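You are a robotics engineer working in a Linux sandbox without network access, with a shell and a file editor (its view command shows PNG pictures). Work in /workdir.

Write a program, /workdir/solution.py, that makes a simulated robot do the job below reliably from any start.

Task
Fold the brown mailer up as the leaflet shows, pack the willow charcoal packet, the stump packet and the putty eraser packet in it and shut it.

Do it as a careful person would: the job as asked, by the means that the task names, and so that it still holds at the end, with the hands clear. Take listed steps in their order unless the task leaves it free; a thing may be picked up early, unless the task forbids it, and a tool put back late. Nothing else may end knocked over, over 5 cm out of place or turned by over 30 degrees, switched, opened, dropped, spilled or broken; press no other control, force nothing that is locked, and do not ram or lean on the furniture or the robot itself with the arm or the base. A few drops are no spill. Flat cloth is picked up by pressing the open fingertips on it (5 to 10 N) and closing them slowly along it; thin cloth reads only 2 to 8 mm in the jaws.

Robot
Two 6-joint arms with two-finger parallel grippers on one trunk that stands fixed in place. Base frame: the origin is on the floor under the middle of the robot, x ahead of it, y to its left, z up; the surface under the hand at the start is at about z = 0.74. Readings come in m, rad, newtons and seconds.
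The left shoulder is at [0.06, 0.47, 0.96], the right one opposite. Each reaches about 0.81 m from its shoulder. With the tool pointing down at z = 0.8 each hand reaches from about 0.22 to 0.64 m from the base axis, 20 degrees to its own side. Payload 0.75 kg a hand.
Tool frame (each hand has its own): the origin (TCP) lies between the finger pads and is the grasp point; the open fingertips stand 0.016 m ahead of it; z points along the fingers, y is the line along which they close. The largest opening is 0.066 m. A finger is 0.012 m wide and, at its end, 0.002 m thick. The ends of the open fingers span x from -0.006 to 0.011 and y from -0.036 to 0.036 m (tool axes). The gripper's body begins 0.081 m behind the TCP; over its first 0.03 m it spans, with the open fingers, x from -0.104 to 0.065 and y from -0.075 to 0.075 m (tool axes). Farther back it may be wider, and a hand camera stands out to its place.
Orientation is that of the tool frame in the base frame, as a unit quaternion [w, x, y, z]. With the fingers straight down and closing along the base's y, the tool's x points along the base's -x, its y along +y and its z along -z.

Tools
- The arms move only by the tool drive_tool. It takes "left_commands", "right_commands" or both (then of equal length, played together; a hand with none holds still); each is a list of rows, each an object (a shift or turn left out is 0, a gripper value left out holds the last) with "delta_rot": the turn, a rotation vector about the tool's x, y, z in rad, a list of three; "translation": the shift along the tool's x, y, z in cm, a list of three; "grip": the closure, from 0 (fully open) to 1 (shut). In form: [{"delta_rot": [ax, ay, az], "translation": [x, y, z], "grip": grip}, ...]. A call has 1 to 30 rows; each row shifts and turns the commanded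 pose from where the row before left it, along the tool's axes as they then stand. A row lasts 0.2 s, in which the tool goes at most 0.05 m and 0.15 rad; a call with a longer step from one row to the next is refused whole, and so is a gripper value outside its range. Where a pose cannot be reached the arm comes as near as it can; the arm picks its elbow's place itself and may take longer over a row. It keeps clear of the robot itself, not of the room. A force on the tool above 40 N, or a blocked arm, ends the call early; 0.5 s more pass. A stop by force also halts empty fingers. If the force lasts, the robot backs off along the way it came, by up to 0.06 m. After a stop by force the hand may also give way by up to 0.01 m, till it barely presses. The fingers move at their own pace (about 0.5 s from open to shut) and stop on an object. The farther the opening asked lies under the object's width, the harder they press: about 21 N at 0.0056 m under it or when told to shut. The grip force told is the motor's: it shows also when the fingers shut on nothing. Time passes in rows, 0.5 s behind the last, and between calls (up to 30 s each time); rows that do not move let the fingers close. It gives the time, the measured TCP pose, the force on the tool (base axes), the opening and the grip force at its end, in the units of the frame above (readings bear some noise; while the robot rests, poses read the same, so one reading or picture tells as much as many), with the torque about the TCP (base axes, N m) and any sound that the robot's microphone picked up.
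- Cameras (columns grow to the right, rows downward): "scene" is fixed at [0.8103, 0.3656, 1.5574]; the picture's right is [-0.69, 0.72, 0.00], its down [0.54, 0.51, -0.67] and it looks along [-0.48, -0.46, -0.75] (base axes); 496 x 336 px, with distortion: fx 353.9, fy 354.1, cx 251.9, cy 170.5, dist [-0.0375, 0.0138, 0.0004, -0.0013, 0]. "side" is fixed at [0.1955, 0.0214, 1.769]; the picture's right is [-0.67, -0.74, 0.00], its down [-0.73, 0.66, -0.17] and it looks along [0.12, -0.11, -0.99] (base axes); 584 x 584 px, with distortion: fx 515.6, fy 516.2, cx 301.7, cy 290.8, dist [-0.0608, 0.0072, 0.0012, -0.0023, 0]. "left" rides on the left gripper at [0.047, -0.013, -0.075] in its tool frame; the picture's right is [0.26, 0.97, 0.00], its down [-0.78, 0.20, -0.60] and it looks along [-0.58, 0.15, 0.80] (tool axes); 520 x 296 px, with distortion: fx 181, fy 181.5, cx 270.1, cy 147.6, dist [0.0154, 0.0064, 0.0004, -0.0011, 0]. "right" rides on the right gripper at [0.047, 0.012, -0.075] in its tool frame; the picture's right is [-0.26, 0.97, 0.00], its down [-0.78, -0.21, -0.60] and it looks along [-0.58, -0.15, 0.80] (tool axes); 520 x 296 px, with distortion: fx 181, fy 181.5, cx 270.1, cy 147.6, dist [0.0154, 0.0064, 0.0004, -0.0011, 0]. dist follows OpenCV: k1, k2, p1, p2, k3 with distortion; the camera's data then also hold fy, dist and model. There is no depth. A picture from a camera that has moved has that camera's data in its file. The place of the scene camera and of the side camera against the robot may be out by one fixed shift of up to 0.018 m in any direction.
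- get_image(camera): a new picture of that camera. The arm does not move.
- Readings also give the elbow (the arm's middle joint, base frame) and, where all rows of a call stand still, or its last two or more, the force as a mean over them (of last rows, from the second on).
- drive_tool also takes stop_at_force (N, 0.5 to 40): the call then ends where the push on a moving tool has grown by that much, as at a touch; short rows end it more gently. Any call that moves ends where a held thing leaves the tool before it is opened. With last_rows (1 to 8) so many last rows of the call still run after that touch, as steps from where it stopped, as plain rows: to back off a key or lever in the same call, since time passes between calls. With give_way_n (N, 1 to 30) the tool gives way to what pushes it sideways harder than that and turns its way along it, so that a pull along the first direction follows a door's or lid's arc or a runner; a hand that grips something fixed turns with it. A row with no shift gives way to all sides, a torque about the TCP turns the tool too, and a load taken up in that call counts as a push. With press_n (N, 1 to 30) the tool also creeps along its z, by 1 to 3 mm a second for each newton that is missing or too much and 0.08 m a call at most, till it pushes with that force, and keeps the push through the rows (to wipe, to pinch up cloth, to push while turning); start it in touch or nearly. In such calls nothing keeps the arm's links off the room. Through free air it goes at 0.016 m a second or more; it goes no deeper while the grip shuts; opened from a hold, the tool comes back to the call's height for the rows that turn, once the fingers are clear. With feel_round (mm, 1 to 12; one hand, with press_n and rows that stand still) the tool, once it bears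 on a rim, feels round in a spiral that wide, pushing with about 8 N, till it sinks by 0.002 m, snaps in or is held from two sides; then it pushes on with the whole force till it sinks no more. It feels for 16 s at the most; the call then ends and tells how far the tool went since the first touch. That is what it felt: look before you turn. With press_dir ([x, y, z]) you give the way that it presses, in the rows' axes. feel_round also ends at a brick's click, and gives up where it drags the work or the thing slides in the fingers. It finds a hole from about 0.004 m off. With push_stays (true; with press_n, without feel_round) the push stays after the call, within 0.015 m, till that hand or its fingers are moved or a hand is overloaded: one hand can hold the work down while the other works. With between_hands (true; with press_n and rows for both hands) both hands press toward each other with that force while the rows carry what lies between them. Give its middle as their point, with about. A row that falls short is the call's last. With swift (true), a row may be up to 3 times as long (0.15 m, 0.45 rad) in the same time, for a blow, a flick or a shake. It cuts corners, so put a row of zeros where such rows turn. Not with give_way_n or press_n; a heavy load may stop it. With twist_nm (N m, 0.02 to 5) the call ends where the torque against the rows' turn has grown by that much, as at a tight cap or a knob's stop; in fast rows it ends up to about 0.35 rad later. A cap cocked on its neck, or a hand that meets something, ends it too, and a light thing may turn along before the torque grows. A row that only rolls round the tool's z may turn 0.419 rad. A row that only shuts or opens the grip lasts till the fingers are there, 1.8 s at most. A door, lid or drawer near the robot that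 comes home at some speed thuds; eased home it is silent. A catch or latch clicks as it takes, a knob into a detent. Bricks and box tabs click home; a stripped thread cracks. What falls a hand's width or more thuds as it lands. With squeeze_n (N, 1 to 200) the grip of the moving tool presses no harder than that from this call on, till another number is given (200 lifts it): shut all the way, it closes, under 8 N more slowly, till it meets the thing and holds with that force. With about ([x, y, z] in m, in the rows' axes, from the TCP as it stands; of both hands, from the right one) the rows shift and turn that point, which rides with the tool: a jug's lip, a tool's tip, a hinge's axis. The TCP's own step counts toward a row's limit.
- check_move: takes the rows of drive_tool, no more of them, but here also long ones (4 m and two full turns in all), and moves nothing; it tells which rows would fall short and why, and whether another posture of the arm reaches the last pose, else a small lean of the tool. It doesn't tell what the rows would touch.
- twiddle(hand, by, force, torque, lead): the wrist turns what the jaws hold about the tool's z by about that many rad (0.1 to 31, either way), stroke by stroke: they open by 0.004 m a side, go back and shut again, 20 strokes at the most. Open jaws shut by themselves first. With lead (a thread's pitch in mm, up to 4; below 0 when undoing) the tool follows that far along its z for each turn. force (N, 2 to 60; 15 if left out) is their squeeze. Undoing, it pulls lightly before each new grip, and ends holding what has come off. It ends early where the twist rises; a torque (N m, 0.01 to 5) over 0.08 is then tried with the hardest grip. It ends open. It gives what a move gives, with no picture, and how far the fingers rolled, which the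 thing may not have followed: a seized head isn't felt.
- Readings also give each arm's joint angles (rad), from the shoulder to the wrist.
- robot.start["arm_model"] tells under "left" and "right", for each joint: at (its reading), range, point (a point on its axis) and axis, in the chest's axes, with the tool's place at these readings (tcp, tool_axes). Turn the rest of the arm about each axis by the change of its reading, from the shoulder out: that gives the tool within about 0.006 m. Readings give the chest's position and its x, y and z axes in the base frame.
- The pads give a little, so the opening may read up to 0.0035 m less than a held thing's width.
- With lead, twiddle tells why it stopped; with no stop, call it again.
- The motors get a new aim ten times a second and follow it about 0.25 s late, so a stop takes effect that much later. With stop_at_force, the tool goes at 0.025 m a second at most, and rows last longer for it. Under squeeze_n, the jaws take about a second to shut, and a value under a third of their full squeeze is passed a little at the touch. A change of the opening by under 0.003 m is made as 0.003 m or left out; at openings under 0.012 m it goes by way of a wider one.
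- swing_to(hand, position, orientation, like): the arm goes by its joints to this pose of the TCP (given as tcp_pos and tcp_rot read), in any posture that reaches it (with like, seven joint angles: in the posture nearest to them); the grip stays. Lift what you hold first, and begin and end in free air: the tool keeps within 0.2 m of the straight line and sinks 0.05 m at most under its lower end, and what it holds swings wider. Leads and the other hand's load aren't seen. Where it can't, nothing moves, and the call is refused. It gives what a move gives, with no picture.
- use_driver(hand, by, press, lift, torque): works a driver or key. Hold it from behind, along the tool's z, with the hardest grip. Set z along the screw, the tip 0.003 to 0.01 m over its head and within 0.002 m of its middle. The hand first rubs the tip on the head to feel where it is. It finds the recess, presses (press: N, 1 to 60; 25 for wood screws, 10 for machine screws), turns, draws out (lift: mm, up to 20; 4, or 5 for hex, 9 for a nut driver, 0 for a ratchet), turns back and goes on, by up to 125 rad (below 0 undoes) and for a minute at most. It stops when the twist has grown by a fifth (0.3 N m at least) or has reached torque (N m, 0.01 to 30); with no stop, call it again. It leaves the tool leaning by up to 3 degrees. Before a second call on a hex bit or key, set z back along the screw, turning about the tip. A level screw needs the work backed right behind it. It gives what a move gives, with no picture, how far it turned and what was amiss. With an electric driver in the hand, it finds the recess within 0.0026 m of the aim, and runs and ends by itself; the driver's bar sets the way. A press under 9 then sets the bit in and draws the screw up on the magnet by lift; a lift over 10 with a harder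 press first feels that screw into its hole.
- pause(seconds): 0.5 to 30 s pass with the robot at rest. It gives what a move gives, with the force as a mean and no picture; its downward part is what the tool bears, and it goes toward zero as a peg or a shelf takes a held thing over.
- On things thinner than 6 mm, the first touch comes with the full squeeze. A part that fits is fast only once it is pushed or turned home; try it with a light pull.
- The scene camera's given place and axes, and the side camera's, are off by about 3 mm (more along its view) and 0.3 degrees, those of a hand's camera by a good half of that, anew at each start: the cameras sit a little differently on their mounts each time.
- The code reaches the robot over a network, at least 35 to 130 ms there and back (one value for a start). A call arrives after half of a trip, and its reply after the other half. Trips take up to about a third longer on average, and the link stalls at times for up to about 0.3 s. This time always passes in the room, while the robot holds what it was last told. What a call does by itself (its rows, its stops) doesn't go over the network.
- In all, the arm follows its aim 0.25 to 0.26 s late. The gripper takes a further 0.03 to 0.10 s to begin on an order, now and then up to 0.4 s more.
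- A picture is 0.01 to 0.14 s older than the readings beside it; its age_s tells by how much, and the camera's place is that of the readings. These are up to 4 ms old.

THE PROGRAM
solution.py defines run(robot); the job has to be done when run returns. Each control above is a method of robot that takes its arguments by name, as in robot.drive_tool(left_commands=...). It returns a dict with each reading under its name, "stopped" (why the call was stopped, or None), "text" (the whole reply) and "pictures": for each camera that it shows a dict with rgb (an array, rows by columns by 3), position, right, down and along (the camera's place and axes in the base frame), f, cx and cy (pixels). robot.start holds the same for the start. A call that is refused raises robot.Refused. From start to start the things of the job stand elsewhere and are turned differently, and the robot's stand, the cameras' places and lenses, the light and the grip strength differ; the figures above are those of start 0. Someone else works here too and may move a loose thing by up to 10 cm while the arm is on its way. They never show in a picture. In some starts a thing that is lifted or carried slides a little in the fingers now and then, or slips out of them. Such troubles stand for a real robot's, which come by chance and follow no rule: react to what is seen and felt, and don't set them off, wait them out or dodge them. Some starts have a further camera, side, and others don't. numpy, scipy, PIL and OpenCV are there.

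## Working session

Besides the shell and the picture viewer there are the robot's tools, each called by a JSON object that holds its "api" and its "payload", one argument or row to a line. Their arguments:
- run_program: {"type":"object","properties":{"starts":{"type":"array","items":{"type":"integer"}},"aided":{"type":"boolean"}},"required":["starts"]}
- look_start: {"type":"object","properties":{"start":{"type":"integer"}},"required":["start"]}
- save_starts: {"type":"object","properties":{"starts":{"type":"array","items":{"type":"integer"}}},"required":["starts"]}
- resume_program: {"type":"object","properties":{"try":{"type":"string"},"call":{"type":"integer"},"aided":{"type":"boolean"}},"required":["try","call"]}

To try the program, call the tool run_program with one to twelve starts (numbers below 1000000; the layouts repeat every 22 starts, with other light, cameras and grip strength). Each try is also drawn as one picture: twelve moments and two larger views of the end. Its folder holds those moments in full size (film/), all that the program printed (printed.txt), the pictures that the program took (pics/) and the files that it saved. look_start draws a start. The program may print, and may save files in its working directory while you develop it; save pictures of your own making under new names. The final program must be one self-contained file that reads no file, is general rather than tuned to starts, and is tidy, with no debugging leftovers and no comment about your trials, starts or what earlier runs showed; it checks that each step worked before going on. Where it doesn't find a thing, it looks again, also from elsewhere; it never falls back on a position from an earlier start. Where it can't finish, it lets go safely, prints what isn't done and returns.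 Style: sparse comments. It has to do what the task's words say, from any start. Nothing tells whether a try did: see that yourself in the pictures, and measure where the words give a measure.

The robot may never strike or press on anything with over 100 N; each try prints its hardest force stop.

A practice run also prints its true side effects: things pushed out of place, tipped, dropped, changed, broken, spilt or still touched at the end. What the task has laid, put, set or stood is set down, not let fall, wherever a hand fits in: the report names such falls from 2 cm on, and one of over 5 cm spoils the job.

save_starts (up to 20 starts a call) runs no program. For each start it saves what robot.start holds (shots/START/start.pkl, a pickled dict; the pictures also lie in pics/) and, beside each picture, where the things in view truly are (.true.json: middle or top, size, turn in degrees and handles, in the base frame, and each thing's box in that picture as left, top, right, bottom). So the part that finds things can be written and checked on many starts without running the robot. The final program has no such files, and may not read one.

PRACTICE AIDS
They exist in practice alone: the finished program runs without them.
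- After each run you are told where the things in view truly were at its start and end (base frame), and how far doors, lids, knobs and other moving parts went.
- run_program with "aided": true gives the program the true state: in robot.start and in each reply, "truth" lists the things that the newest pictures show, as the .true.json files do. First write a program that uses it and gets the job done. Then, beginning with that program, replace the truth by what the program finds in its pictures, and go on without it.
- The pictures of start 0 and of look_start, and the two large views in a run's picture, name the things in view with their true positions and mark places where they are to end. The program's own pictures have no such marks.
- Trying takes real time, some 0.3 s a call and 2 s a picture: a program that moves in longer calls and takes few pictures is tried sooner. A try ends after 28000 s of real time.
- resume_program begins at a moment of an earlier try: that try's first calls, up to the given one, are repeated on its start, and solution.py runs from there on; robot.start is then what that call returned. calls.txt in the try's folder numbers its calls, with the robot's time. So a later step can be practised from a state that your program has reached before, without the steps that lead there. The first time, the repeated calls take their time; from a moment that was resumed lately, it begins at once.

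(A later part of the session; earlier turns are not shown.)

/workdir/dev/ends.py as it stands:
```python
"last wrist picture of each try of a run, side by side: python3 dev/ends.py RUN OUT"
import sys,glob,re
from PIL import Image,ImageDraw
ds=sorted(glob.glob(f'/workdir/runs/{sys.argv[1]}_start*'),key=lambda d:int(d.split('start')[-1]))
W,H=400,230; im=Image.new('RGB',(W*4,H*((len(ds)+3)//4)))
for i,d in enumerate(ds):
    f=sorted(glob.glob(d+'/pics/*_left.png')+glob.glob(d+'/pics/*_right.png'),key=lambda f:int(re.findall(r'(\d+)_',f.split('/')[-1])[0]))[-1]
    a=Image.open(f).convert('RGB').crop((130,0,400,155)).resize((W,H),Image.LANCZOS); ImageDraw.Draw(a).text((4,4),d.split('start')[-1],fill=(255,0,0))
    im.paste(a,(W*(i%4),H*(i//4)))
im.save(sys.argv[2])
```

{"api": "run_program", "payload": {
  "starts": [127,1015,2097,2090,2094,1018,2014,2012,2081,2010,2067,2040],
  "aided": true
}}

```text
start 127: the program ran to its end; ended at 1185 s after 604 calls; force stops 0; side effects: none; picture: runs/109_start127/film.png
truly, at the start (base frame, m): brown mailer middle [0.358, 0.082, 0.741], turned -81.0 degrees; willow charcoal packet middle [0.508, -0.258, 0.766], turned -31.0 degrees; brown mailer inside top [0.362, 0.082, 0.743], turned -81.0 degrees; stump packet middle [0.464, -0.33, 0.766], turned -31.0 degrees; putty eraser packet middle [0.42, -0.403, 0.766], turned -31.0 degrees; brown mailer right outer wall middle [0.377, -0.037, 0.741], turned to -0.0 degrees (shut 90.0, open 0.0); brown mailer right front ear middle [0.295, -0.038, 0.741], turned to -0.0 degrees (shut 90.0, open 0.0); brown mailer front wall middle [0.276, 0.068, 0.741], turned to 0.0 degrees (shut 90.0, open 0.0); brown mailer right wall top middle [0.383,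 -0.071, 0.741], turned to -0.0 degrees (shut 90.0, open 0.0); brown mailer right back ear middle [0.456, -0.011, 0.741], turned to 0.0 degrees (shut 90.0, open 0.0); brown mailer back wall middle [0.44, 0.095, 0.741], turned to -0.0 degrees (shut 90.0, open 0.0); brown mailer right inner wall middle [0.388, -0.105, 0.741], turned to -0.0 degrees (shut 90.0, open 0.0); brown mailer left outer wall middle [0.339, 0.2, 0.741], turned to -0.0 degrees (shut 90.0, open 0.0); brown mailer left front ear middle [0.26, 0.175, 0.741], turned to -0.0 degrees (shut 90.0, open 0.0); brown mailer right lid wing middle [0.536, 0.009, 0.741], turned to 0.0 degrees (shut 90.0, open 0.0); brown mailer lid middle [0.52, 0.108, 0.741], turned to -0.0 degrees (shut 90.0, open 0.0)
truly, at the end (base frame, m): brown mailer middle [0.368, 0.1, 0.741], turned -101.0 degrees; willow charcoal packet middle [0.365, 0.103, 0.751], turned -100.0 degrees; brown mailer inside top [0.372, 0.099, 0.743], turned -101.0 degrees; stump packet middle [0.365, 0.104, 0.767], turned -101.0 degrees; putty eraser packet middle [0.365, 0.105, 0.783], turned -101.0 degrees; goods board middle [0.464, -0.33, 0.749], turned -31.0 degrees; brown mailer left wall top middle [0.384, 0.183, 0.804], turned to 94.7 degrees (shut 90.0, open 0.0); brown mailer left front ear middle [0.355, 0.189, 0.772], turned to 89.5 degrees (shut 90.0, open 0.0)
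truly, parts that move: brown mailer right outer wall turns from 90 (shut) to 0 (open) degrees: -0 at the start, -0 to 90.5 on the way, 89.6 at the end; brown mailer right front ear turns from 90 (shut) to 0 (open) degrees: -0 at the start, -19.2 to 153.9 on the way, 89.5 at the end; brown mailer front wall turns from 90 (shut) to 0 (open) degrees: 0 at the start, -0.4 to 144.9 on the way, 89.2 at the end; brown mailer right wall top turns from 90 (shut) to 0 (open) degrees: -0 at the start, -0 to 98.6 on the way, 93.9 at the end; brown mailer right back ear turns from 90 (shut) to 0 (open) degrees: 0 at the start, -6.4 to 159.1 on the way, 89.5 at the end; brown mailer back wall turns from 90 (shut) to 0 (open) degrees: -0 at the start, -0 to 140.8 on the way, 91.2 at the end; brown mailer right inner wall turns from 90 (shut) to 0 (open) degrees: -0 at the start, -0 to 108.7 on the way, 85.4 at the end; brown mailer left outer wall turns from 90 (shut) to 0 (open) degrees: -0 at the start, -0 to 90.5 on the way, 89.6 at the end

start 1015: the program ran to its end; ended at 1113 s after 581 calls; force stops 0; side effects: none; picture: runs/109_start1015/film.png
truly, at the start (base frame, m): brown mailer middle [0.35, 0.108, 0.741], turned -90.0 degrees; willow charcoal packet middle [0.382, -0.224, 0.766], turned 31.0 degrees; brown mailer inside top [0.354, 0.108, 0.743], turned -90.0 degrees; stump packet middle [0.426, -0.297, 0.766], turned 31.0 degrees; putty eraser packet middle [0.47, -0.37, 0.766], turned 31.0 degrees; goods board middle [0.426, -0.297, 0.749], turned 31.0 degrees; brown mailer right outer wall middle [0.351, -0.012, 0.741], turned to -0.0 degrees (shut 90.0, open 0.0); brown mailer back wall middle [0.433, 0.109, 0.741], turned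 to -0.0 degrees (shut 90.0, open 0.0); brown mailer front wall middle [0.267, 0.108, 0.741], turned to 0.0 degrees (shut 90.0, open 0.0); brown mailer right back ear middle [0.432, 0.001, 0.741], turned to 0.0 degrees (shut 90.0, open 0.0); brown mailer right front ear middle [0.269, 0.0, 0.741], turned to -0.0 degrees (shut 90.0, open 0.0); brown mailer right wall top middle [0.351, -0.046, 0.741], turned to -0.0 degrees (shut 90.0, open 0.0); brown mailer right inner wall middle [0.351, -0.08, 0.741], turned to -0.0 degrees (shut 90.0, open 0.0); brown mailer left outer wall middle [0.349, 0.228, 0.741], turned to -0.0 degrees (shut 90.0, open 0.0); brown mailer left back ear middle [0.431, 0.216, 0.741], turned to 0.0 degrees (shut 90.0, open 0.0); brown mailer left front ear middle [0.268, 0.215, 0.741], turned to -0.0 degrees (shut 90.0, open 0.0)
truly, at the end (base frame, m): brown mailer middle [0.362, 0.11, 0.741], turned -95.0 degrees; willow charcoal packet middle [0.357, 0.111, 0.751], turned -95.0 degrees; stump packet middle [0.356, 0.111, 0.767], turned -95.0 degrees; putty eraser packet middle [0.354, 0.114, 0.783], turned -95.0 degrees; goods board middle [0.426, -0.297, 0.749], turned 31.0 degrees; brown mailer left wall top middle [0.369, 0.194, 0.804], turned to 92.6 degrees (shut 90.0, open 0.0); brown mailer left front ear middle [0.34, 0.197, 0.772], turned to 89.5 degrees (shut 90.0, open 0.0); brown mailer left outer wall middle [0.37, 0.198, 0.773], turned to 89.6 degrees (shut 90.0, open 0.0); brown mailer left inner wall middle [0.369, 0.191, 0.774], turned to 86.8 degrees (shut 90.0, open 0.0); brown mailer left lid wing middle [0.37, 0.186, 0.779], turned to 90.7 degrees (shut 90.0, open 0.0)
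truly, parts that move: brown mailer right outer wall turns from 90 (shut) to 0 (open) degrees: -0 at the start, -0 to 90.5 on the way, 89.6 at the end; brown mailer back wall turns from 90 (shut) to 0 (open) degrees: -0 at the start, -0 to 141.6 on the way, 91.2 at the end; brown mailer front wall turns from 90 (shut) to 0 (open) degrees: 0 at the start, 0 to 145.6 on the way, 89.2 at the end; brown mailer right back ear turns from 90 (shut) to 0 (open) degrees: 0 at the start, -6.9 to 159.8 on the way, 89.5 at the end; brown mailer right front ear turns from 90 (shut) to 0 (open) degrees: -0 at the start, -20.8 to 154.8 on the way, 89.5 at the end; brown mailer right wall top turns from 90 (shut) to 0 (open) degrees: -0 at the start, -0.3 to 98.4 on the way, 93.7 at the end; brown mailer right inner wall turns from 90 (shut) to 0 (open) degrees: -0 at the start, -0.3 to 109.7 on the way, 85.6 at the end; brown mailer left outer wall turns from 90 (shut) to 0 (open) degrees: -0 at the start, -0 to 90.4 on the way, 89.6 at the end

start 2097: the program ran to its end; ended at 1128 s after 588 calls; force stops 0; side effects: none; picture: runs/109_start2097/film.png
truly, at the start (base frame, m): brown mailer middle [0.399, 0.201, 0.741], turned -68.0 degrees; willow charcoal packet middle [0.345, -0.272, 0.766], turned 97.0 degrees; brown mailer inside top [0.403, 0.202, 0.743], turned -68.0 degrees; stump packet middle [0.429, -0.262, 0.766], turned 97.0 degrees; putty eraser packet middle [0.513, -0.251, 0.766], turned 97.0 degrees; goods board middle [0.429, -0.262, 0.749], turned 97.0 degrees; brown mailer front wall middle [0.323, 0.17, 0.741], turned to 0.0 degrees (shut 90.0, open 0.0); brown mailer right front ear middle [0.364, 0.07, 0.741], turned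 to -0.0 degrees (shut 90.0, open 0.0); brown mailer right outer wall middle [0.444, 0.089, 0.741], turned to -0.0 degrees (shut 90.0, open 0.0); brown mailer left front ear middle [0.283, 0.27, 0.741], turned to -0.0 degrees (shut 90.0, open 0.0); brown mailer right wall top middle [0.457, 0.057, 0.741], turned to -0.0 degrees (shut 90.0, open 0.0); brown mailer right inner wall middle [0.47, 0.026, 0.741], turned to -0.0 degrees (shut 90.0, open 0.0); brown mailer back wall middle [0.476, 0.232, 0.741], turned to -0.0 degrees (shut 90.0, open 0.0); brown mailer left outer wall middle [0.354, 0.312, 0.741], turned to -0.0 degrees (shut 90.0, open 0.0); brown mailer right back ear middle [0.515, 0.132, 0.741], turned to 0.0 degrees (shut 90.0, open 0.0); brown mailer left wall top middle [0.341, 0.344, 0.741], turned to -0.0 degrees (shut 90.0, open 0.0)
truly, at the end (base frame, m): brown mailer middle [0.375, 0.096, 0.741], turned -91.0 degrees; willow charcoal packet middle [0.371, 0.099, 0.751], turned 91.0 degrees; brown mailer inside top [0.379, 0.096, 0.743], turned -91.0 degrees; stump packet middle [0.371, 0.096, 0.767], turned 89.0 degrees; putty eraser packet middle [0.372, 0.097, 0.783], turned 89.0 degrees; goods board middle [0.429, -0.262, 0.749], turned 97.0 degrees
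truly, parts that move: brown mailer front wall turns from 90 (shut) to 0 (open) degrees: 0 at the start, 0 to 144.5 on the way, 89.2 at the end; brown mailer right front ear turns from 90 (shut) to 0 (open) degrees: -0 at the start, -18.1 to 153.4 on the way, 89.5 at the end; brown mailer right outer wall turns from 90 (shut) to 0 (open) degrees: -0 at the start, -0.1 to 90.5 on the way, 89.6 at the end; brown mailer left front ear turns from 90 (shut) to 0 (open) degrees: -0 at the start, -20.5 to 167.4 on the way, 89.5 at the end; brown mailer right wall top turns from 90 (shut) to 0 (open) degrees: -0 at the start, -0.1 to 98.6 on the way, 94.3 at the end; brown mailer right inner wall turns from 90 (shut) to 0 (open) degrees: -0 at the start, -0 to 109 on the way, 85.1 at the end; brown mailer back wall turns from 90 (shut) to 0 (open) degrees: -0 at the start, -0 to 140.7 on the way, 91.2 at the end; brown mailer left outer wall turns from 90 (shut) to 0 (open) degrees: -0 at the start, -0 to 90.8 on the way, 89.6 at the end

start 2090: the program ran to its end; ended at 1141 s after 584 calls; force stops 0; side effects: none; picture: runs/109_start2090/film.png
truly, at the start (base frame, m): brown mailer middle [0.308, 0.128, 0.741], turned -89.0 degrees; willow charcoal packet middle [0.372, -0.363, 0.766], turned -179.0 degrees; brown mailer inside top [0.312, 0.128, 0.743], turned -89.0 degrees; stump packet middle [0.37, -0.278, 0.766], turned -179.0 degrees; putty eraser packet middle [0.369, -0.193, 0.766], turned -179.0 degrees; goods board middle [0.37, -0.278, 0.749], turned -179.0 degrees; brown mailer right outer wall middle [0.311, 0.008, 0.741], turned to -0.0 degrees (shut 90.0, open 0.0); brown mailer right back ear middle [0.392, 0.022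, 0.741], turned to 0.0 degrees (shut 90.0, open 0.0); brown mailer back wall middle [0.391, 0.13, 0.741], turned to -0.0 degrees (shut 90.0, open 0.0); brown mailer right wall top middle [0.311, -0.027, 0.741], turned to -0.0 degrees (shut 90.0, open 0.0); brown mailer right front ear middle [0.229, 0.019, 0.741], turned to -0.0 degrees (shut 90.0, open 0.0); brown mailer right inner wall middle [0.312, -0.061, 0.741], turned to -0.0 degrees (shut 90.0, open 0.0); brown mailer right lid wing middle [0.475, 0.031, 0.741], turned to 0.0 degrees (shut 90.0, open 0.0); brown mailer front wall middle [0.226, 0.126, 0.741], turned to 0.0 degrees (shut 90.0, open 0.0); brown mailer lid middle [0.473, 0.131, 0.741], turned to -0.0 degrees (shut 90.0, open 0.0); brown mailer left back ear middle [0.388, 0.237, 0.741], turned to 0.0 degrees (shut 90.0, open 0.0)
truly, at the end (base frame, m): brown mailer middle [0.346, 0.11, 0.741], turned -93.0 degrees; willow charcoal packet middle [0.342, 0.121, 0.751], turned 88.0 degrees; stump packet middle [0.34, 0.114, 0.767], turned 87.0 degrees; putty eraser packet middle [0.343, 0.116, 0.783], turned -93.0 degrees; goods board middle [0.37, -0.278, 0.749], turned -179.0 degrees; brown mailer left wall top middle [0.35, 0.195, 0.804], turned to 94.1 degrees (shut 90.0, open 0.0); brown mailer left front ear middle [0.321, 0.197, 0.772], turned to 89.5 degrees (shut 90.0, open 0.0); brown mailer left outer wall middle [0.35, 0.199, 0.773], turned to 89.6 degrees (shut 90.0, open 0.0)
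truly, parts that move: brown mailer right outer wall turns from 90 (shut) to 0 (open) degrees: -0 at the start, -0 to 90.5 on the way, 89.6 at the end; brown mailer right back ear turns from 90 (shut) to 0 (open) degrees: 0 at the start, -8 to 164.6 on the way, 89.5 at the end; brown mailer back wall turns from 90 (shut) to 0 (open) degrees: -0 at the start, -0 to 141.9 on the way, 91.2 at the end; brown mailer right wall top turns from 90 (shut) to 0 (open) degrees: -0 at the start, -0.1 to 98.4 on the way, 93.7 at the end; brown mailer right front ear turns from 90 (shut) to 0 (open) degrees: -0 at the start, -19.9 to 154.3 on the way, 89.5 at the end; brown mailer right inner wall turns from 90 (shut) to 0 (open) degrees: -0 at the start, -0 to 109.4 on the way, 85.6 at the end; brown mailer right lid wing turns from 90 (shut) to 0 (open) degrees: 0 at the start, 0 to 152 on the way, 90.6 at the end; brown mailer front wall turns from 90 (shut) to 0 (open) degrees: 0 at the start, -0.5 to 145.2 on the way, 89.2 at the end

start 2094: the program ran to its end; ended at 1118 s after 582 calls; force stops 0; side effects: none; picture: runs/109_start2094/film.png
truly, at the start (base frame, m): brown mailer middle [0.397, 0.272, 0.741], turned -61.0 degrees; willow charcoal packet middle [0.517, -0.208, 0.766], turned -102.0 degrees; brown mailer inside top [0.401, 0.274, 0.743], turned -61.0 degrees; stump packet middle [0.434, -0.19, 0.766], turned -102.0 degrees; putty eraser packet middle [0.351, -0.172, 0.766], turned -102.0 degrees; brown mailer back wall middle [0.47, 0.312, 0.741], turned to -0.0 degrees (shut 90.0, open 0.0); brown mailer right back ear middle [0.52, 0.217, 0.741], turned to 0.0 degrees (shut 90.0, open 0.0); brown mailer lid middle [0.541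, 0.351, 0.741], turned to -0.0 degrees (shut 90.0, open 0.0); brown mailer right outer wall middle [0.455, 0.167, 0.741], turned to -0.0 degrees (shut 90.0, open 0.0); brown mailer left back ear middle [0.417, 0.406, 0.741], turned to 0.0 degrees (shut 90.0, open 0.0); brown mailer right lid wing middle [0.589, 0.263, 0.741], turned to 0.0 degrees (shut 90.0, open 0.0); brown mailer left lid wing middle [0.493, 0.439, 0.741], turned to 0.0 degrees (shut 90.0, open 0.0); brown mailer front wall middle [0.325, 0.233, 0.741], turned to 0.0 degrees (shut 90.0, open 0.0); brown mailer left outer wall middle [0.34, 0.378, 0.741], turned to -0.0 degrees (shut 90.0, open 0.0); brown mailer right wall top middle [0.471, 0.136, 0.741], turned to -0.0 degrees (shut 90.0, open 0.0); brown mailer tuck flap middle [0.61, 0.389, 0.741], turned to -0.0 degrees (shut 90.0, open 0.0)
truly, at the end (base frame, m): brown mailer middle [0.367, 0.098, 0.741], turned -103.0 degrees; willow charcoal packet middle [0.365, 0.104, 0.751], turned -103.0 degrees; brown mailer inside top [0.371, 0.097, 0.743], turned -103.0 degrees; stump packet middle [0.363, 0.099, 0.767], turned -103.0 degrees; putty eraser packet middle [0.365, 0.102, 0.783], turned -103.0 degrees; brown mailer left wall top middle [0.386, 0.181, 0.804], turned to 94.6 degrees (shut 90.0, open 0.0); brown mailer left front ear middle [0.357, 0.187, 0.772], turned to 89.4 degrees (shut 90.0, open 0.0)
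truly, parts that move: brown mailer back wall turns from 90 (shut) to 0 (open) degrees: -0 at the start, -0 to 141.6 on the way, 91.2 at the end; brown mailer right back ear turns from 90 (shut) to 0 (open) degrees: 0 at the start, -7.2 to 153.4 on the way, 89.5 at the end; brown mailer lid turns from 90 (shut) to 0 (open) degrees: -0 at the start, -76.1 to 91.5 on the way, 91.5 at the end; brown mailer right outer wall turns from 90 (shut) to 0 (open) degrees: -0 at the start, -0 to 90.5 on the way, 89.6 at the end; brown mailer left back ear turns from 90 (shut) to 0 (open) degrees: 0 at the start, -23.4 to 156.7 on the way, 89.5 at the end; brown mailer right lid wing turns from 90 (shut) to 0 (open) degrees: 0 at the start, -0.2 to 149.6 on the way, 89.1 at the end; brown mailer left lid wing turns from 90 (shut) to 0 (open) degrees: 0 at the start, 0 to 160 on the way, 95.6 at the end; brown mailer front wall turns from 90 (shut) to 0 (open) degrees: 0 at the start, 0 to 146 on the way, 89.2 at the end

start 1018: the program ran to its end; ended at 1122 s after 591 calls; force stops 0; side effects: none; picture: runs/109_start1018/film.png
truly, at the start (base frame, m): brown mailer middle [0.311, 0.045, 0.741], turned -90.0 degrees; willow charcoal packet middle [0.506, -0.397, 0.766], turned -151.0 degrees; brown mailer inside top [0.315, 0.045, 0.743], turned -90.0 degrees; stump packet middle [0.464, -0.323, 0.766], turned -151.0 degrees; putty eraser packet middle [0.422, -0.249, 0.766], turned -151.0 degrees; brown mailer back wall middle [0.395, 0.044, 0.741], turned to -0.0 degrees (shut 90.0, open 0.0); brown mailer front wall middle [0.229, 0.045, 0.741], turned to 0.0 degrees (shut 90.0, open 0.0); brown mailer right back ear middle [0.393, -0.063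, 0.741], turned to 0.0 degrees (shut 90.0, open 0.0); brown mailer right outer wall middle [0.311, -0.075, 0.741], turned to -0.0 degrees (shut 90.0, open 0.0); brown mailer left back ear middle [0.393, 0.152, 0.741], turned to 0.0 degrees (shut 90.0, open 0.0); brown mailer left outer wall middle [0.311, 0.165, 0.741], turned to -0.0 degrees (shut 90.0, open 0.0); brown mailer lid middle [0.476, 0.044, 0.741], turned to -0.0 degrees (shut 90.0, open 0.0); brown mailer right front ear middle [0.23, -0.063, 0.741], turned to -0.0 degrees (shut 90.0, open 0.0); brown mailer right wall top middle [0.311, -0.11, 0.741], turned to -0.0 degrees (shut 90.0, open 0.0); brown mailer left front ear middle [0.23, 0.152, 0.741], turned to -0.0 degrees (shut 90.0, open 0.0); brown mailer left wall top middle [0.312, 0.199, 0.741], turned to -0.0 degrees (shut 90.0, open 0.0)
truly, at the end (base frame, m): brown mailer middle [0.354, 0.105, 0.741], turned -101.0 degrees; willow charcoal packet middle [0.353, 0.114, 0.751], turned 79.0 degrees; brown mailer inside top [0.358, 0.104, 0.743], turned -101.0 degrees; stump packet middle [0.347, 0.108, 0.767], turned 80.0 degrees; putty eraser packet middle [0.352, 0.11, 0.783], turned 78.0 degrees; goods board middle [0.464, -0.323, 0.749], turned -151.0 degrees; brown mailer left wall top middle [0.37, 0.188, 0.804], turned to 94.6 degrees (shut 90.0, open 0.0); brown mailer left front ear middle [0.341, 0.194, 0.772], turned to 89.5 degrees (shut 90.0, open 0.0); brown mailer left outer wall middle [0.37, 0.192, 0.773], turned to 89.6 degrees (shut 90.0, open 0.0)
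truly, parts that move: brown mailer back wall turns from 90 (shut) to 0 (open) degrees: -0 at the start, -0 to 141.7 on the way, 91.2 at the end; brown mailer front wall turns from 90 (shut) to 0 (open) degrees: 0 at the start, 0 to 145.6 on the way, 89.2 at the end; brown mailer right back ear turns from 90 (shut) to 0 (open) degrees: 0 at the start, -7.3 to 163.1 on the way, 89.5 at the end; brown mailer right outer wall turns from 90 (shut) to 0 (open) degrees: -0 at the start, -0 to 90.5 on the way, 89.6 at the end; brown mailer left back ear turns from 90 (shut) to 0 (open) degrees: 0 at the start, -23.1 to 154.7 on the way, 89.5 at the end; brown mailer left outer wall turns from 90 (shut) to 0 (open) degrees: -0 at the start, -0 to 90.6 on the way, 89.6 at the end; brown mailer lid turns from 90 (shut) to 0 (open) degrees: -0 at the start, -74.1 to 91.5 on the way, 91.4 at the end; brown mailer right front ear turns from 90 (shut) to 0 (open) degrees: -0 at the start, -20.8 to 153.9 on the way, 89.5 at the end

start 2014: the program ran to its end; ended at 1126 s after 581 calls; force stops 0; side effects: none; picture: runs/109_start2014/film.png
truly, at the start (base frame, m): brown mailer middle [0.353, 0.142, 0.741], turned -91.0 degrees; willow charcoal packet middle [0.337, -0.182, 0.766], turned 25.0 degrees; brown mailer inside top [0.357, 0.142, 0.743], turned -91.0 degrees; stump packet middle [0.372, -0.26, 0.766], turned 25.0 degrees; putty eraser packet middle [0.408, -0.337, 0.766], turned 25.0 degrees; brown mailer right outer wall middle [0.35, 0.022, 0.741], turned to -0.0 degrees (shut 90.0, open 0.0); brown mailer front wall middle [0.27, 0.144, 0.741], turned to 0.0 degrees (shut 90.0, open 0.0); brown mailer right front ear middle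 [0.269, 0.037, 0.741], turned to -0.0 degrees (shut 90.0, open 0.0); brown mailer right wall top middle [0.35, -0.013, 0.741], turned to -0.0 degrees (shut 90.0, open 0.0); brown mailer back wall middle [0.436, 0.14, 0.741], turned to -0.0 degrees (shut 90.0, open 0.0); brown mailer right back ear middle [0.432, 0.033, 0.741], turned to 0.0 degrees (shut 90.0, open 0.0); brown mailer right inner wall middle [0.349, -0.046, 0.741], turned to -0.0 degrees (shut 90.0, open 0.0); brown mailer left outer wall middle [0.356, 0.262, 0.741], turned to -0.0 degrees (shut 90.0, open 0.0); brown mailer left front ear middle [0.274, 0.252, 0.741], turned to -0.0 degrees (shut 90.0, open 0.0); brown mailer left back ear middle [0.437, 0.248, 0.741], turned to 0.0 degrees (shut 90.0, open 0.0); brown mailer right lid wing middle [0.515, 0.038, 0.741], turned to 0.0 degrees (shut 90.0, open 0.0)
truly, at the end (base frame, m): brown mailer middle [0.365, 0.094, 0.741], turned -100.0 degrees; willow charcoal packet middle [0.359, 0.097, 0.751], turned -99.0 degrees; brown mailer inside top [0.368, 0.094, 0.743], turned -100.0 degrees; stump packet middle [0.358, 0.096, 0.767], turned -101.0 degrees; putty eraser packet middle [0.359, 0.096, 0.783], turned -101.0 degrees; goods board middle [0.372, -0.26, 0.749], turned 25.0 degrees
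truly, parts that move: brown mailer right outer wall turns from 90 (shut) to 0 (open) degrees: -0 at the start, -0 to 90.5 on the way, 89.6 at the end; brown mailer front wall turns from 90 (shut) to 0 (open) degrees: 0 at the start, 0 to 145.4 on the way, 89.2 at the end; brown mailer right front ear turns from 90 (shut) to 0 (open) degrees: -0 at the start, -20.4 to 155.1 on the way, 89.5 at the end; brown mailer right wall top turns from 90 (shut) to 0 (open) degrees: -0 at the start, -0 to 98.6 on the way, 93.9 at the end; brown mailer back wall turns from 90 (shut) to 0 (open) degrees: -0 at the start, -0 to 142 on the way, 91.2 at the end; brown mailer right back ear turns from 90 (shut) to 0 (open) degrees: 0 at the start, -8 to 155.4 on the way, 89.5 at the end; brown mailer right inner wall turns from 90 (shut) to 0 (open) degrees: -0 at the start, -0 to 109.6 on the way, 85.4 at the end; brown mailer left outer wall turns from 90 (shut) to 0 (open) degrees: -0 at the start, -0 to 90.7 on the way, 89.6 at the end

start 2012: the program ran to its end; ended at 1188 s after 605 calls; force stops 0; side effects: none; picture: runs/109_start2012/film.png
truly, at the start (base frame, m): brown mailer middle [0.347, 0.24, 0.741], turned -87.0 degrees; willow charcoal packet middle [0.527, -0.07, 0.766], turned -18.0 degrees; brown mailer inside top [0.351, 0.24, 0.743], turned -87.0 degrees; stump packet middle [0.501, -0.151, 0.766], turned -18.0 degrees; putty eraser packet middle [0.474, -0.231, 0.766], turned -18.0 degrees; brown mailer right outer wall middle [0.353, 0.12, 0.741], turned to -0.0 degrees (shut 90.0, open 0.0); brown mailer right front ear middle [0.271, 0.129, 0.741], turned to -0.0 degrees (shut 90.0, open 0.0); brown mailer right wall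 top middle [0.355, 0.086, 0.741], turned to -0.0 degrees (shut 90.0, open 0.0); brown mailer front wall middle [0.265, 0.236, 0.741], turned to 0.0 degrees (shut 90.0, open 0.0); brown mailer right inner wall middle [0.356, 0.052, 0.741], turned to -0.0 degrees (shut 90.0, open 0.0); brown mailer right back ear middle [0.434, 0.137, 0.741], turned to 0.0 degrees (shut 90.0, open 0.0); goods board middle [0.501, -0.151, 0.749], turned -18.0 degrees; brown mailer back wall middle [0.43, 0.244, 0.741], turned to -0.0 degrees (shut 90.0, open 0.0); brown mailer left front ear middle [0.261, 0.344, 0.741], turned to -0.0 degrees (shut 90.0, open 0.0); brown mailer right lid wing middle [0.516, 0.148, 0.741], turned to 0.0 degrees (shut 90.0, open 0.0); brown mailer left outer wall middle [0.341, 0.36, 0.741], turned to -0.0 degrees (shut 90.0, open 0.0)
truly, at the end (base frame, m): brown mailer middle [0.374, 0.11, 0.741], turned -91.0 degrees; willow charcoal packet middle [0.37, 0.111, 0.751], turned 89.0 degrees; stump packet middle [0.367, 0.112, 0.767], turned 89.0 degrees; putty eraser packet middle [0.367, 0.115, 0.783], turned -92.0 degrees; brown mailer left wall top middle [0.375, 0.195, 0.804], turned to 94.5 degrees (shut 90.0, open 0.0); brown mailer left front ear middle [0.346, 0.195, 0.772], turned to 89.5 degrees (shut 90.0, open 0.0); brown mailer left outer wall middle [0.375, 0.198, 0.773], turned to 89.6 degrees (shut 90.0, open 0.0); brown mailer left inner wall middle [0.375, 0.191, 0.773], turned to 84.8 degrees (shut 90.0, open 0.0); brown mailer left lid wing middle [0.377, 0.187, 0.779], turned to 89.2 degrees (shut 90.0, open 0.0)
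truly, parts that move: brown mailer right outer wall turns from 90 (shut) to 0 (open) degrees: -0 at the start, -0 to 90.5 on the way, 89.6 at the end; brown mailer right front ear turns from 90 (shut) to 0 (open) degrees: -0 at the start, -19.4 to 154.6 on the way, 89.5 at the end; brown mailer right wall top turns from 90 (shut) to 0 (open) degrees: -0 at the start, -0 to 98.4 on the way, 93.9 at the end; brown mailer front wall turns from 90 (shut) to 0 (open) degrees: 0 at the start, 0 to 145 on the way, 89.2 at the end; brown mailer right inner wall turns from 90 (shut) to 0 (open) degrees: -0 at the start, -0.1 to 109.3 on the way, 85.4 at the end; brown mailer right back ear turns from 90 (shut) to 0 (open) degrees: 0 at the start, -7.5 to 160.6 on the way, 89.5 at the end; brown mailer back wall turns from 90 (shut) to 0 (open) degrees: -0 at the start, -0 to 141.8 on the way, 91.2 at the end; brown mailer left front ear turns from 90 (shut) to 0 (open) degrees: -0 at the start, -21.6 to 168.8 on the way, 89.5 at the end

start 2081: the program ran to its end; ended at 1167 s after 606 calls; force stops 0; side effects: none; picture: runs/109_start2081/film.png
truly, at the start (base frame, m): brown mailer middle [0.404, 0.253, 0.741], turned -87.0 degrees; willow charcoal packet middle [0.52, -0.228, 0.766], turned -165.0 degrees; brown mailer inside top [0.408, 0.254, 0.743], turned -87.0 degrees; stump packet middle [0.498, -0.146, 0.766], turned -165.0 degrees; putty eraser packet middle [0.476, -0.064, 0.766], turned -165.0 degrees; brown mailer right front ear middle [0.327, 0.142, 0.741], turned to -0.0 degrees (shut 90.0, open 0.0); brown mailer right outer wall middle [0.409, 0.134, 0.741], turned to -0.0 degrees (shut 90.0, open 0.0); brown mailer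 right wall top middle [0.411, 0.099, 0.741], turned to -0.0 degrees (shut 90.0, open 0.0); brown mailer front wall middle [0.321, 0.249, 0.741], turned to 0.0 degrees (shut 90.0, open 0.0); brown mailer right inner wall middle [0.413, 0.065, 0.741], turned to -0.0 degrees (shut 90.0, open 0.0); brown mailer right back ear middle [0.49, 0.15, 0.741], turned to 0.0 degrees (shut 90.0, open 0.0); brown mailer back wall middle [0.487, 0.258, 0.741], turned to -0.0 degrees (shut 90.0, open 0.0); goods board middle [0.498, -0.146, 0.749], turned -165.0 degrees; brown mailer left front ear middle [0.317, 0.357, 0.741], turned to -0.0 degrees (shut 90.0, open 0.0); brown mailer left outer wall middle [0.398, 0.373, 0.741], turned to -0.0 degrees (shut 90.0, open 0.0); brown mailer right lid wing middle [0.573, 0.162, 0.741], turned to 0.0 degrees (shut 90.0, open 0.0)
truly, at the end (base frame, m): brown mailer middle [0.356, 0.086, 0.741], turned -96.0 degrees; willow charcoal packet middle [0.354, 0.09, 0.751], turned -94.0 degrees; stump packet middle [0.351, 0.091, 0.767], turned -95.0 degrees; putty eraser packet middle [0.35, 0.092, 0.783], turned -96.0 degrees
truly, parts that move: brown mailer right front ear turns from 90 (shut) to 0 (open) degrees: -0 at the start, -18.8 to 154.3 on the way, 89.5 at the end; brown mailer right outer wall turns from 90 (shut) to 0 (open) degrees: -0 at the start, -0 to 90.5 on the way, 89.6 at the end; brown mailer right wall top turns from 90 (shut) to 0 (open) degrees: -0 at the start, -0 to 98.4 on the way, 93.9 at the end; brown mailer front wall turns from 90 (shut) to 0 (open) degrees: 0 at the start, 0 to 144.8 on the way, 89.2 at the end; brown mailer right inner wall turns from 90 (shut) to 0 (open) degrees: -0 at the start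, -0 to 109.5 on the way, 85.4 at the end; brown mailer right back ear turns from 90 (shut) to 0 (open) degrees: 0 at the start, -7.1 to 165.7 on the way, 89.5 at the end; brown mailer back wall turns from 90 (shut) to 0 (open) degrees: -0 at the start, -0 to 141.3 on the way, 91.2 at the end; brown mailer left front ear turns from 90 (shut) to 0 (open) degrees: -0 at the start, -21.4 to 157.6 on the way, 89.5 at the end

start 2010: the program ran to its end; ended at 1218 s after 622 calls; force stops 0; side effects: none; picture: runs/109_start2010/film.png
truly, at the start (base frame, m): brown mailer middle [0.353, 0.026, 0.741], turned -128.0 degrees; willow charcoal packet middle [0.334, -0.309, 0.766], turned 94.0 degrees; brown mailer inside top [0.356, 0.023, 0.743], turned -128.0 degrees; stump packet middle [0.419, -0.303, 0.766], turned 94.0 degrees; putty eraser packet middle [0.504, -0.297, 0.766], turned 94.0 degrees; brown mailer front wall middle [0.288, 0.077, 0.741], turned to 0.0 degrees (shut 90.0, open 0.0); brown mailer right front ear middle [0.223, -0.008, 0.741], turned to -0.0 degrees (shut 90.0, open 0.0); brown mailer right outer wall middle [0.279, -0.068, 0.741], turned to -0.0 degrees (shut 90.0, open 0.0); goods board middle [0.419, -0.303, 0.749], turned 94.0 degrees; brown mailer right wall top middle [0.257, -0.096, 0.741], turned to -0.0 degrees (shut 90.0, open 0.0); brown mailer back wall middle [0.419, -0.026, 0.741], turned to -0.0 degrees (shut 90.0, open 0.0); brown mailer right back ear middle [0.351, -0.109, 0.741], turned to 0.0 degrees (shut 90.0, open 0.0); brown mailer right inner wall middle [0.236, -0.123, 0.741], turned to -0.0 degrees (shut 90.0, open 0.0); brown mailer left front ear middle [0.355, 0.161, 0.741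], turned to -0.0 degrees (shut 90.0, open 0.0); brown mailer left outer wall middle [0.427, 0.12, 0.741], turned to -0.0 degrees (shut 90.0, open 0.0); brown mailer left back ear middle [0.484, 0.06, 0.741], turned to 0.0 degrees (shut 90.0, open 0.0)
truly, at the end (base frame, m): brown mailer middle [0.375, 0.093, 0.741], turned -100.0 degrees; willow charcoal packet middle [0.37, 0.098, 0.751], turned 81.0 degrees; brown mailer inside top [0.379, 0.093, 0.743], turned -100.0 degrees; stump packet middle [0.367, 0.095, 0.767], turned 80.0 degrees; putty eraser packet middle [0.367, 0.096, 0.783], turned 80.0 degrees; goods board middle [0.419, -0.303, 0.749], turned 94.0 degrees; brown mailer left wall top middle [0.39, 0.177, 0.804], turned to 93.9 degrees (shut 90.0, open 0.0); brown mailer left front ear middle [0.361, 0.182, 0.772], turned to 89.5 degrees (shut 90.0, open 0.0)
truly, parts that move: brown mailer front wall turns from 90 (shut) to 0 (open) degrees: 0 at the start, 0 to 146 on the way, 89.2 at the end; brown mailer right front ear turns from 90 (shut) to 0 (open) degrees: -0 at the start, -22 to 153.7 on the way, 89.5 at the end; brown mailer right outer wall turns from 90 (shut) to 0 (open) degrees: -0 at the start, -0 to 90.5 on the way, 89.6 at the end; brown mailer right wall top turns from 90 (shut) to 0 (open) degrees: -0 at the start, -0 to 98.7 on the way, 94 at the end; brown mailer back wall turns from 90 (shut) to 0 (open) degrees: -0 at the start, -0 to 142 on the way, 91.2 at the end; brown mailer right back ear turns from 90 (shut) to 0 (open) degrees: 0 at the start, -8 to 159.8 on the way, 89.5 at the end; brown mailer right inner wall turns from 90 (shut) to 0 (open) degrees: -0 at the start, -0.1 to 109.5 on the way, 85.3 at the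 end; brown mailer left front ear turns from 90 (shut) to 0 (open) degrees: -0 at the start, -24.5 to 152.3 on the way, 89.5 at the end

start 2067: the program ran to its end; ended at 1236 s after 651 calls; force stops 0; side effects: none; picture: runs/109_start2067/film.png
truly, at the start (base frame, m): brown mailer middle [0.397, 0.26, 0.741], turned -64.0 degrees; willow charcoal packet middle [0.356, -0.131, 0.766], turned 77.0 degrees; brown mailer inside top [0.401, 0.261, 0.743], turned -64.0 degrees; stump packet middle [0.439, -0.149, 0.766], turned 77.0 degrees; putty eraser packet middle [0.522, -0.168, 0.766], turned 77.0 degrees; brown mailer front wall middle [0.323, 0.223, 0.741], turned to 0.0 degrees (shut 90.0, open 0.0); brown mailer right front ear middle [0.371, 0.127, 0.741], turned to -0.0 degrees (shut 90.0, open 0.0); brown mailer left front ear middle [0.277, 0.32, 0.741], turned to -0.0 degrees (shut 90.0, open 0.0); brown mailer right outer wall middle [0.45, 0.152, 0.741], turned to -0.0 degrees (shut 90.0, open 0.0); brown mailer left outer wall middle [0.344, 0.367, 0.741], turned to -0.0 degrees (shut 90.0, open 0.0); brown mailer back wall middle [0.472, 0.296, 0.741], turned to -0.0 degrees (shut 90.0, open 0.0); brown mailer right wall top middle [0.465, 0.121, 0.741], turned to -0.0 degrees (shut 90.0, open 0.0); brown mailer left wall top middle [0.329, 0.399, 0.741], turned to -0.0 degrees (shut 90.0, open 0.0); brown mailer right back ear middle [0.518, 0.199, 0.741], turned to 0.0 degrees (shut 90.0, open 0.0); brown mailer left back ear middle [0.423, 0.392, 0.741], turned to 0.0 degrees (shut 90.0, open 0.0); brown mailer right inner wall middle [0.48, 0.09, 0.741], turned to -0.0 degrees (shut 90.0, open 0.0)
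truly, at the end (base frame, m): brown mailer middle [0.353, 0.111, 0.741], turned -94.0 degrees; willow charcoal packet middle [0.347, 0.113, 0.751], turned 87.0 degrees; brown mailer inside top [0.357, 0.11, 0.743], turned -94.0 degrees; stump packet middle [0.347, 0.112, 0.767], turned 86.0 degrees; putty eraser packet middle [0.347, 0.112, 0.783], turned 86.0 degrees; brown mailer left wall top middle [0.359, 0.196, 0.804], turned to 94.6 degrees (shut 90.0, open 0.0); brown mailer left front ear middle [0.33, 0.198, 0.772], turned to 89.5 degrees (shut 90.0, open 0.0); brown mailer left outer wall middle [0.359, 0.199, 0.773], turned to 89.6 degrees (shut 90.0, open 0.0); brown mailer left inner wall middle [0.359, 0.192, 0.773], turned to 84.7 degrees (shut 90.0, open 0.0); brown mailer left lid wing middle [0.36, 0.187, 0.779], turned to 90.1 degrees (shut 90.0, open 0.0); brown mailer left back ear middle [0.387, 0.194, 0.771], turned to 89.5 degrees (shut 90.0, open 0.0)
truly, parts that move: brown mailer front wall turns from 90 (shut) to 0 (open) degrees: 0 at the start, 0 to 145.3 on the way, 89.2 at the end; brown mailer right front ear turns from 90 (shut) to 0 (open) degrees: -0 at the start, -20.2 to 155.1 on the way, 89.5 at the end; brown mailer left front ear turns from 90 (shut) to 0 (open) degrees: -0 at the start, -23.6 to 154.9 on the way, 89.5 at the end; brown mailer right outer wall turns from 90 (shut) to 0 (open) degrees: -0 at the start, -0 to 90.5 on the way, 89.6 at the end; brown mailer left outer wall turns from 90 (shut) to 0 (open) degrees: -0 at the start, -0 to 90.5 on the way, 89.6 at the end; brown mailer back wall turns from 90 (shut) to 0 (open) degrees: -0 at the start, -0 to 141.5 on the way, 91.2 at the end; brown mailer right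 wall top turns from 90 (shut) to 0 (open) degrees: -0 at the start, -0 to 98.9 on the way, 93.6 at the end; brown mailer left wall top turns from 90 (shut) to 0 (open) degrees: -0 at the start, -0 to 98.7 on the way, 94.6 at the end
packing the stump packet: the stump packet is not where it was

start 2040: the program ran to its end; ended at 1123 s after 589 calls; force stops 0; side effects: none; picture: runs/109_start2040/film.png
truly, at the start (base frame, m): brown mailer middle [0.32, 0.079, 0.741], turned -100.0 degrees; willow charcoal packet middle [0.43, -0.411, 0.766], turned 171.0 degrees; brown mailer inside top [0.324, 0.079, 0.743], turned -100.0 degrees; stump packet middle [0.444, -0.327, 0.766], turned 171.0 degrees; putty eraser packet middle [0.458, -0.243, 0.766], turned 171.0 degrees; brown mailer back wall middle [0.402, 0.065, 0.741], turned to -0.0 degrees (shut 90.0, open 0.0); brown mailer right back ear middle [0.382, -0.041, 0.741], turned to 0.0 degrees (shut 90.0, open 0.0); brown mailer right outer wall middle [0.3, -0.039, 0.741], turned to -0.0 degrees (shut 90.0, open 0.0); brown mailer front wall middle [0.239, 0.094, 0.741], turned to 0.0 degrees (shut 90.0, open 0.0); brown mailer right wall top middle [0.294, -0.073, 0.741], turned to -0.0 degrees (shut 90.0, open 0.0); brown mailer lid middle [0.482, 0.051, 0.741], turned to -0.0 degrees (shut 90.0, open 0.0); brown mailer right front ear middle [0.221, -0.013, 0.741], turned to -0.0 degrees (shut 90.0, open 0.0); brown mailer left back ear middle [0.419, 0.171, 0.741], turned to 0.0 degrees (shut 90.0, open 0.0); brown mailer right lid wing middle [0.465, -0.048, 0.741], turned to 0.0 degrees (shut 90.0, open 0.0); brown mailer left outer wall middle [0.341, 0.198, 0.741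], turned to -0.0 degrees (shut 90.0, open 0.0); brown mailer right inner wall middle [0.288, -0.107, 0.741], turned to -0.0 degrees (shut 90.0, open 0.0)
truly, at the end (base frame, m): brown mailer middle [0.366, 0.087, 0.741], turned -92.0 degrees; willow charcoal packet middle [0.357, 0.091, 0.751], turned 89.0 degrees; stump packet middle [0.357, 0.084, 0.767], turned 89.0 degrees; putty eraser packet middle [0.355, 0.089, 0.783], turned 89.0 degrees; goods board middle [0.444, -0.327, 0.749], turned 171.0 degrees
truly, parts that move: brown mailer back wall turns from 90 (shut) to 0 (open) degrees: -0 at the start, -0 to 142 on the way, 91.2 at the end; brown mailer right back ear turns from 90 (shut) to 0 (open) degrees: 0 at the start, -8.6 to 161.1 on the way, 89.5 at the end; brown mailer right outer wall turns from 90 (shut) to 0 (open) degrees: -0 at the start, -1 to 90.5 on the way, 89.6 at the end; brown mailer front wall turns from 90 (shut) to 0 (open) degrees: 0 at the start, 0 to 144.9 on the way, 89.2 at the end; brown mailer right wall top turns from 90 (shut) to 0 (open) degrees: -0 at the start, -0 to 98.2 on the way, 94.4 at the end; brown mailer lid turns from 90 (shut) to 0 (open) degrees: -0 at the start, -78.1 to 91.5 on the way, 91.5 at the end; brown mailer right front ear turns from 90 (shut) to 0 (open) degrees: -0 at the start, -19 to 155.1 on the way, 89.5 at the end; brown mailer left back ear turns from 90 (shut) to 0 (open) degrees: 0 at the start, -23 to 147.8 on the way, 89.5 at the end
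```

```bash
cd /workdir; for d in runs/109_start*; do echo "== ${d##*start} $(grep -cE '^look' $d/log.txt) looks; $(grep -E 'FINISHED|ENDED' $d/log.txt)"; grep -E "TROUBLE|stopped" $d/log.txt | cut -c1-200; grep -E "  pressed #|click" $d/log.txt | sed -E 's/ +pressed #[0-9]+ //; s/ tab.* w / w /; s/ f\/b.*//; s/ +call [0-9]+//' | tr '\n' '|' | cut -c1-330; echo; grep "tuck pressed" $d/log.txt | cut -c1-80; done; python3 dev/ends.py 109 v/ends.png
```

```text
== 1015 38 looks; FINISHED t1108
 ['heard: click']|[90.4 92.9 86.5] w 5.4 at [-3.6 83.7 64.5]|[90.4 92.9 86.4] w 0.0 at [-4.9 84.7 64.6]| ['heard: click']|[90.5 90.4 88.9] w 7.0 at [  2.3 -80.5  68.1]|[89.6 93.9 85.4] w 0.0 at [ -1.5 -76.3  58.6]|

   tuck pressed (355 112 -4.7) back=91 lid=92 tuck=88 z -0 tilt 0  | l [162.4  2
== 1018 37 looks; FINISHED t1117
 ['heard: click']|[90.5 94.  85.3] w 6.2 at [-4.4 84.3 67.9]|[90.5 94.3 85.1] w 0.0 at [-6.9 82.6 67.8]| ['heard: click']|[90.5 91.3 88. ] w 6.4 at [  3.4 -83.3  66.8]|[90.5 94.2 85.2] w 0.0 at [ -0.3 -81.4  66.4]|

   tuck pressed (363 98 -11.5) back=91 lid=92 tuck=88 z -0 tilt 0  | l [160.4  2
== 127 39 looks; FINISHED t1180
 ['heard: click']|[90.4 94.1 85.3] w 4.2 at [-4.1 83.6 66.7]|[90.4 94.1 85.3] w 0.0 at [-5.8 83.4 66.9]| ['heard: click']|[90.5 90.7 88.6] w 7.8 at [ -0.3 -82.3  69.2]|[90.5 94.1 85.2] w 0.0 at [ -2.3 -81.8  67.5]|

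   tuck pressed (368 102 -10.9) back=91 lid=92 tuck=88 z -0 tilt 0  | l [166.4  
== 2010 40 looks; FINISHED t1213
 ['heard: click']|[90.4 94.  85.3] w 4.8 at [-0.7 83.6 66.1]|[90.4 94.1 85.3] w 0.0 at [-2.8 84.  66.4]| ['heard: click']|[90.5 90.1 89.3] w 5.9 at [  1.8 -83.8  67.6]|[90.5 94.1 85.2] w 0.0 at [ -1.1 -82.5  67.2]|

   tuck pressed (371 95 -9.9) back=91 lid=92 tuck=88 z -0 tilt 0  | l [165.5  24
== 2012 39 looks; FINISHED t1183
 ['heard: click']|[90.5 94.  85.3] w 4.4 at [-3.7 83.1 66.8]|[90.5 94.1 85.3] w 0.0 at [-5.9 82.3 66.6]| ['heard: click']|[90.5 94.  85.3] w 6.5 at [  1.9 -81.3  70.4]|[89.6 94.2 85.1] w 0.0 at [ -3.3 -78.5  59.6]|

   tuck pressed (372 114 -1.1) back=91 lid=92 tuck=88 z -0 tilt 0  | l [162.4  2
== 2014 38 looks; FINISHED t1121
 ['heard: click']|[90.5 94.  85.3] w 6.2 at [-4.6 81.2 67.2]|[90.5 94.2 85.2] w 0.0 at [-5.7 82.6 67.3]| ['heard: click']|[90.5 89.  90.4] w 6.3 at [ -0.8 -80.5  68.6]|[90.5 94.  85.5] w 0.0 at [ -3.8 -82.9  68.2]|

   tuck pressed (369 94 -9.8) back=91 lid=92 tuck=88 z -0 tilt 0  | l [159.3  21
== 2040 37 looks; FINISHED t1118
 ['heard: click']|[90.5 94.3 85.1] w 4.8 at [-4.  84.6 67.9]|[90.4 94.1 85.2] w 0.0 at [-5.9 83.9 68.3]| ['heard: click']|[89.6 94.8 85.5] w 4.8 at [  4.8 -77.1  67.2]|[89.6 94.7 84.7] w 0.0 at [  3.4 -75.3  55.5]|

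   tuck pressed (368 90 -1.7) back=91 lid=92 tuck=88 z -0 tilt 0  | l [163.2  24
== 2067 42 looks; FINISHED t1232
TROUBLE #437 packing the stump packet | Trouble('the stump packet is not where it was') ['<lambda>:409', 'transfer:391']
 ['heard: click']|[90.5 94.3 85.1] w 5.0 at [-3.5 83.7 66.9]|[90.5 94.1 85.2] w 0.0 at [-4.5 83.5 67. ]| ['heard: click']|[90.5 94.  85.3] w 5.4 at [  1.9 -79.7  67.1]|[89.6 93.7 85.6] w 0.0 at [ -1.5 -77.5  58.2]|

   tuck pressed (354 113 -3.8) back=91 lid=92 tuck=88 z -0 tilt 0  | l [163.5  2
== 2081 39 looks; FINISHED t1162
 ['heard: click']|[90.5 87.  92.3] w 7.0 at [-3.3 81.2 67.7]|[90.5 94.3 85.1] w 0.0 at [-4.6 80.7 67.2]| ['heard: click']|[90.5 89.1 90.2] w 6.8 at [ -2.3 -82.   67.1]|[90.5 94.1 85.3] w 0.0 at [ -2.7 -84.1  66.7]|

   tuck pressed (361 80 -6.2) back=91 lid=92 tuck=88 z -0 tilt 0  | l [164.1  21
== 2090 37 looks; FINISHED t1136
 ['heard: click']|[90.4 91.7 87.6] w 3.9 at [-0.1 82.5 66.8]|[90.5 94.2 85.2] w 0.0 at [-0.2 81.6 66.4]| ['heard: click']|[90.5 94.1 85.2] w 6.0 at [  0.1 -79.1  67.2]|[89.6 93.9 85.5] w 0.0 at [ -1.7 -75.7  54.3]|

   tuck pressed (352 106 -3.1) back=91 lid=92 tuck=88 z -0 tilt 0  | l [162.9  2
== 2094 38 looks; FINISHED t1112
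 ['heard: click']|[90.5 94.2 85.2] w 3.2 at [-2.5 85.2 68.3]|[90.5 94.1 85.3] w 0.0 at [-5.3 83.7 68.5]| ['heard: click']|[90.5 88.4 91. ] w 7.0 at [ -0.5 -79.1  66.2]|[90.5 94.1 85.3] w 0.0 at [ -1.6 -79.8  66. ]|

   tuck pressed (367 99 -12.6) back=91 lid=92 tuck=88 z -0 tilt 0  | l [161.7  2
== 2097 38 looks; FINISHED t1123
  call 359 ['stopped in row 5 (right hand): the held thing left the tool; the commanded pose is now the measured one']
 ['heard: click']|[90.5 94.1 85.2] w 4.0 at [-6.9 85.3 65.9]|[90.5 94.  85.3] w 0.0 at [-8.6 87.  66.1]| ['heard: click']|[90.4 81.9 97.7] w 6.7 at [  0.3 -85.4  69. ]|[90.5 94.2 85.3] w 0.0 at [ -2.6 -83.1  70.2]|

   tuck pressed (369 92 -1.8) back=91 lid=92 tuck=88 z -0 tilt 0  | l [167.3  23
```

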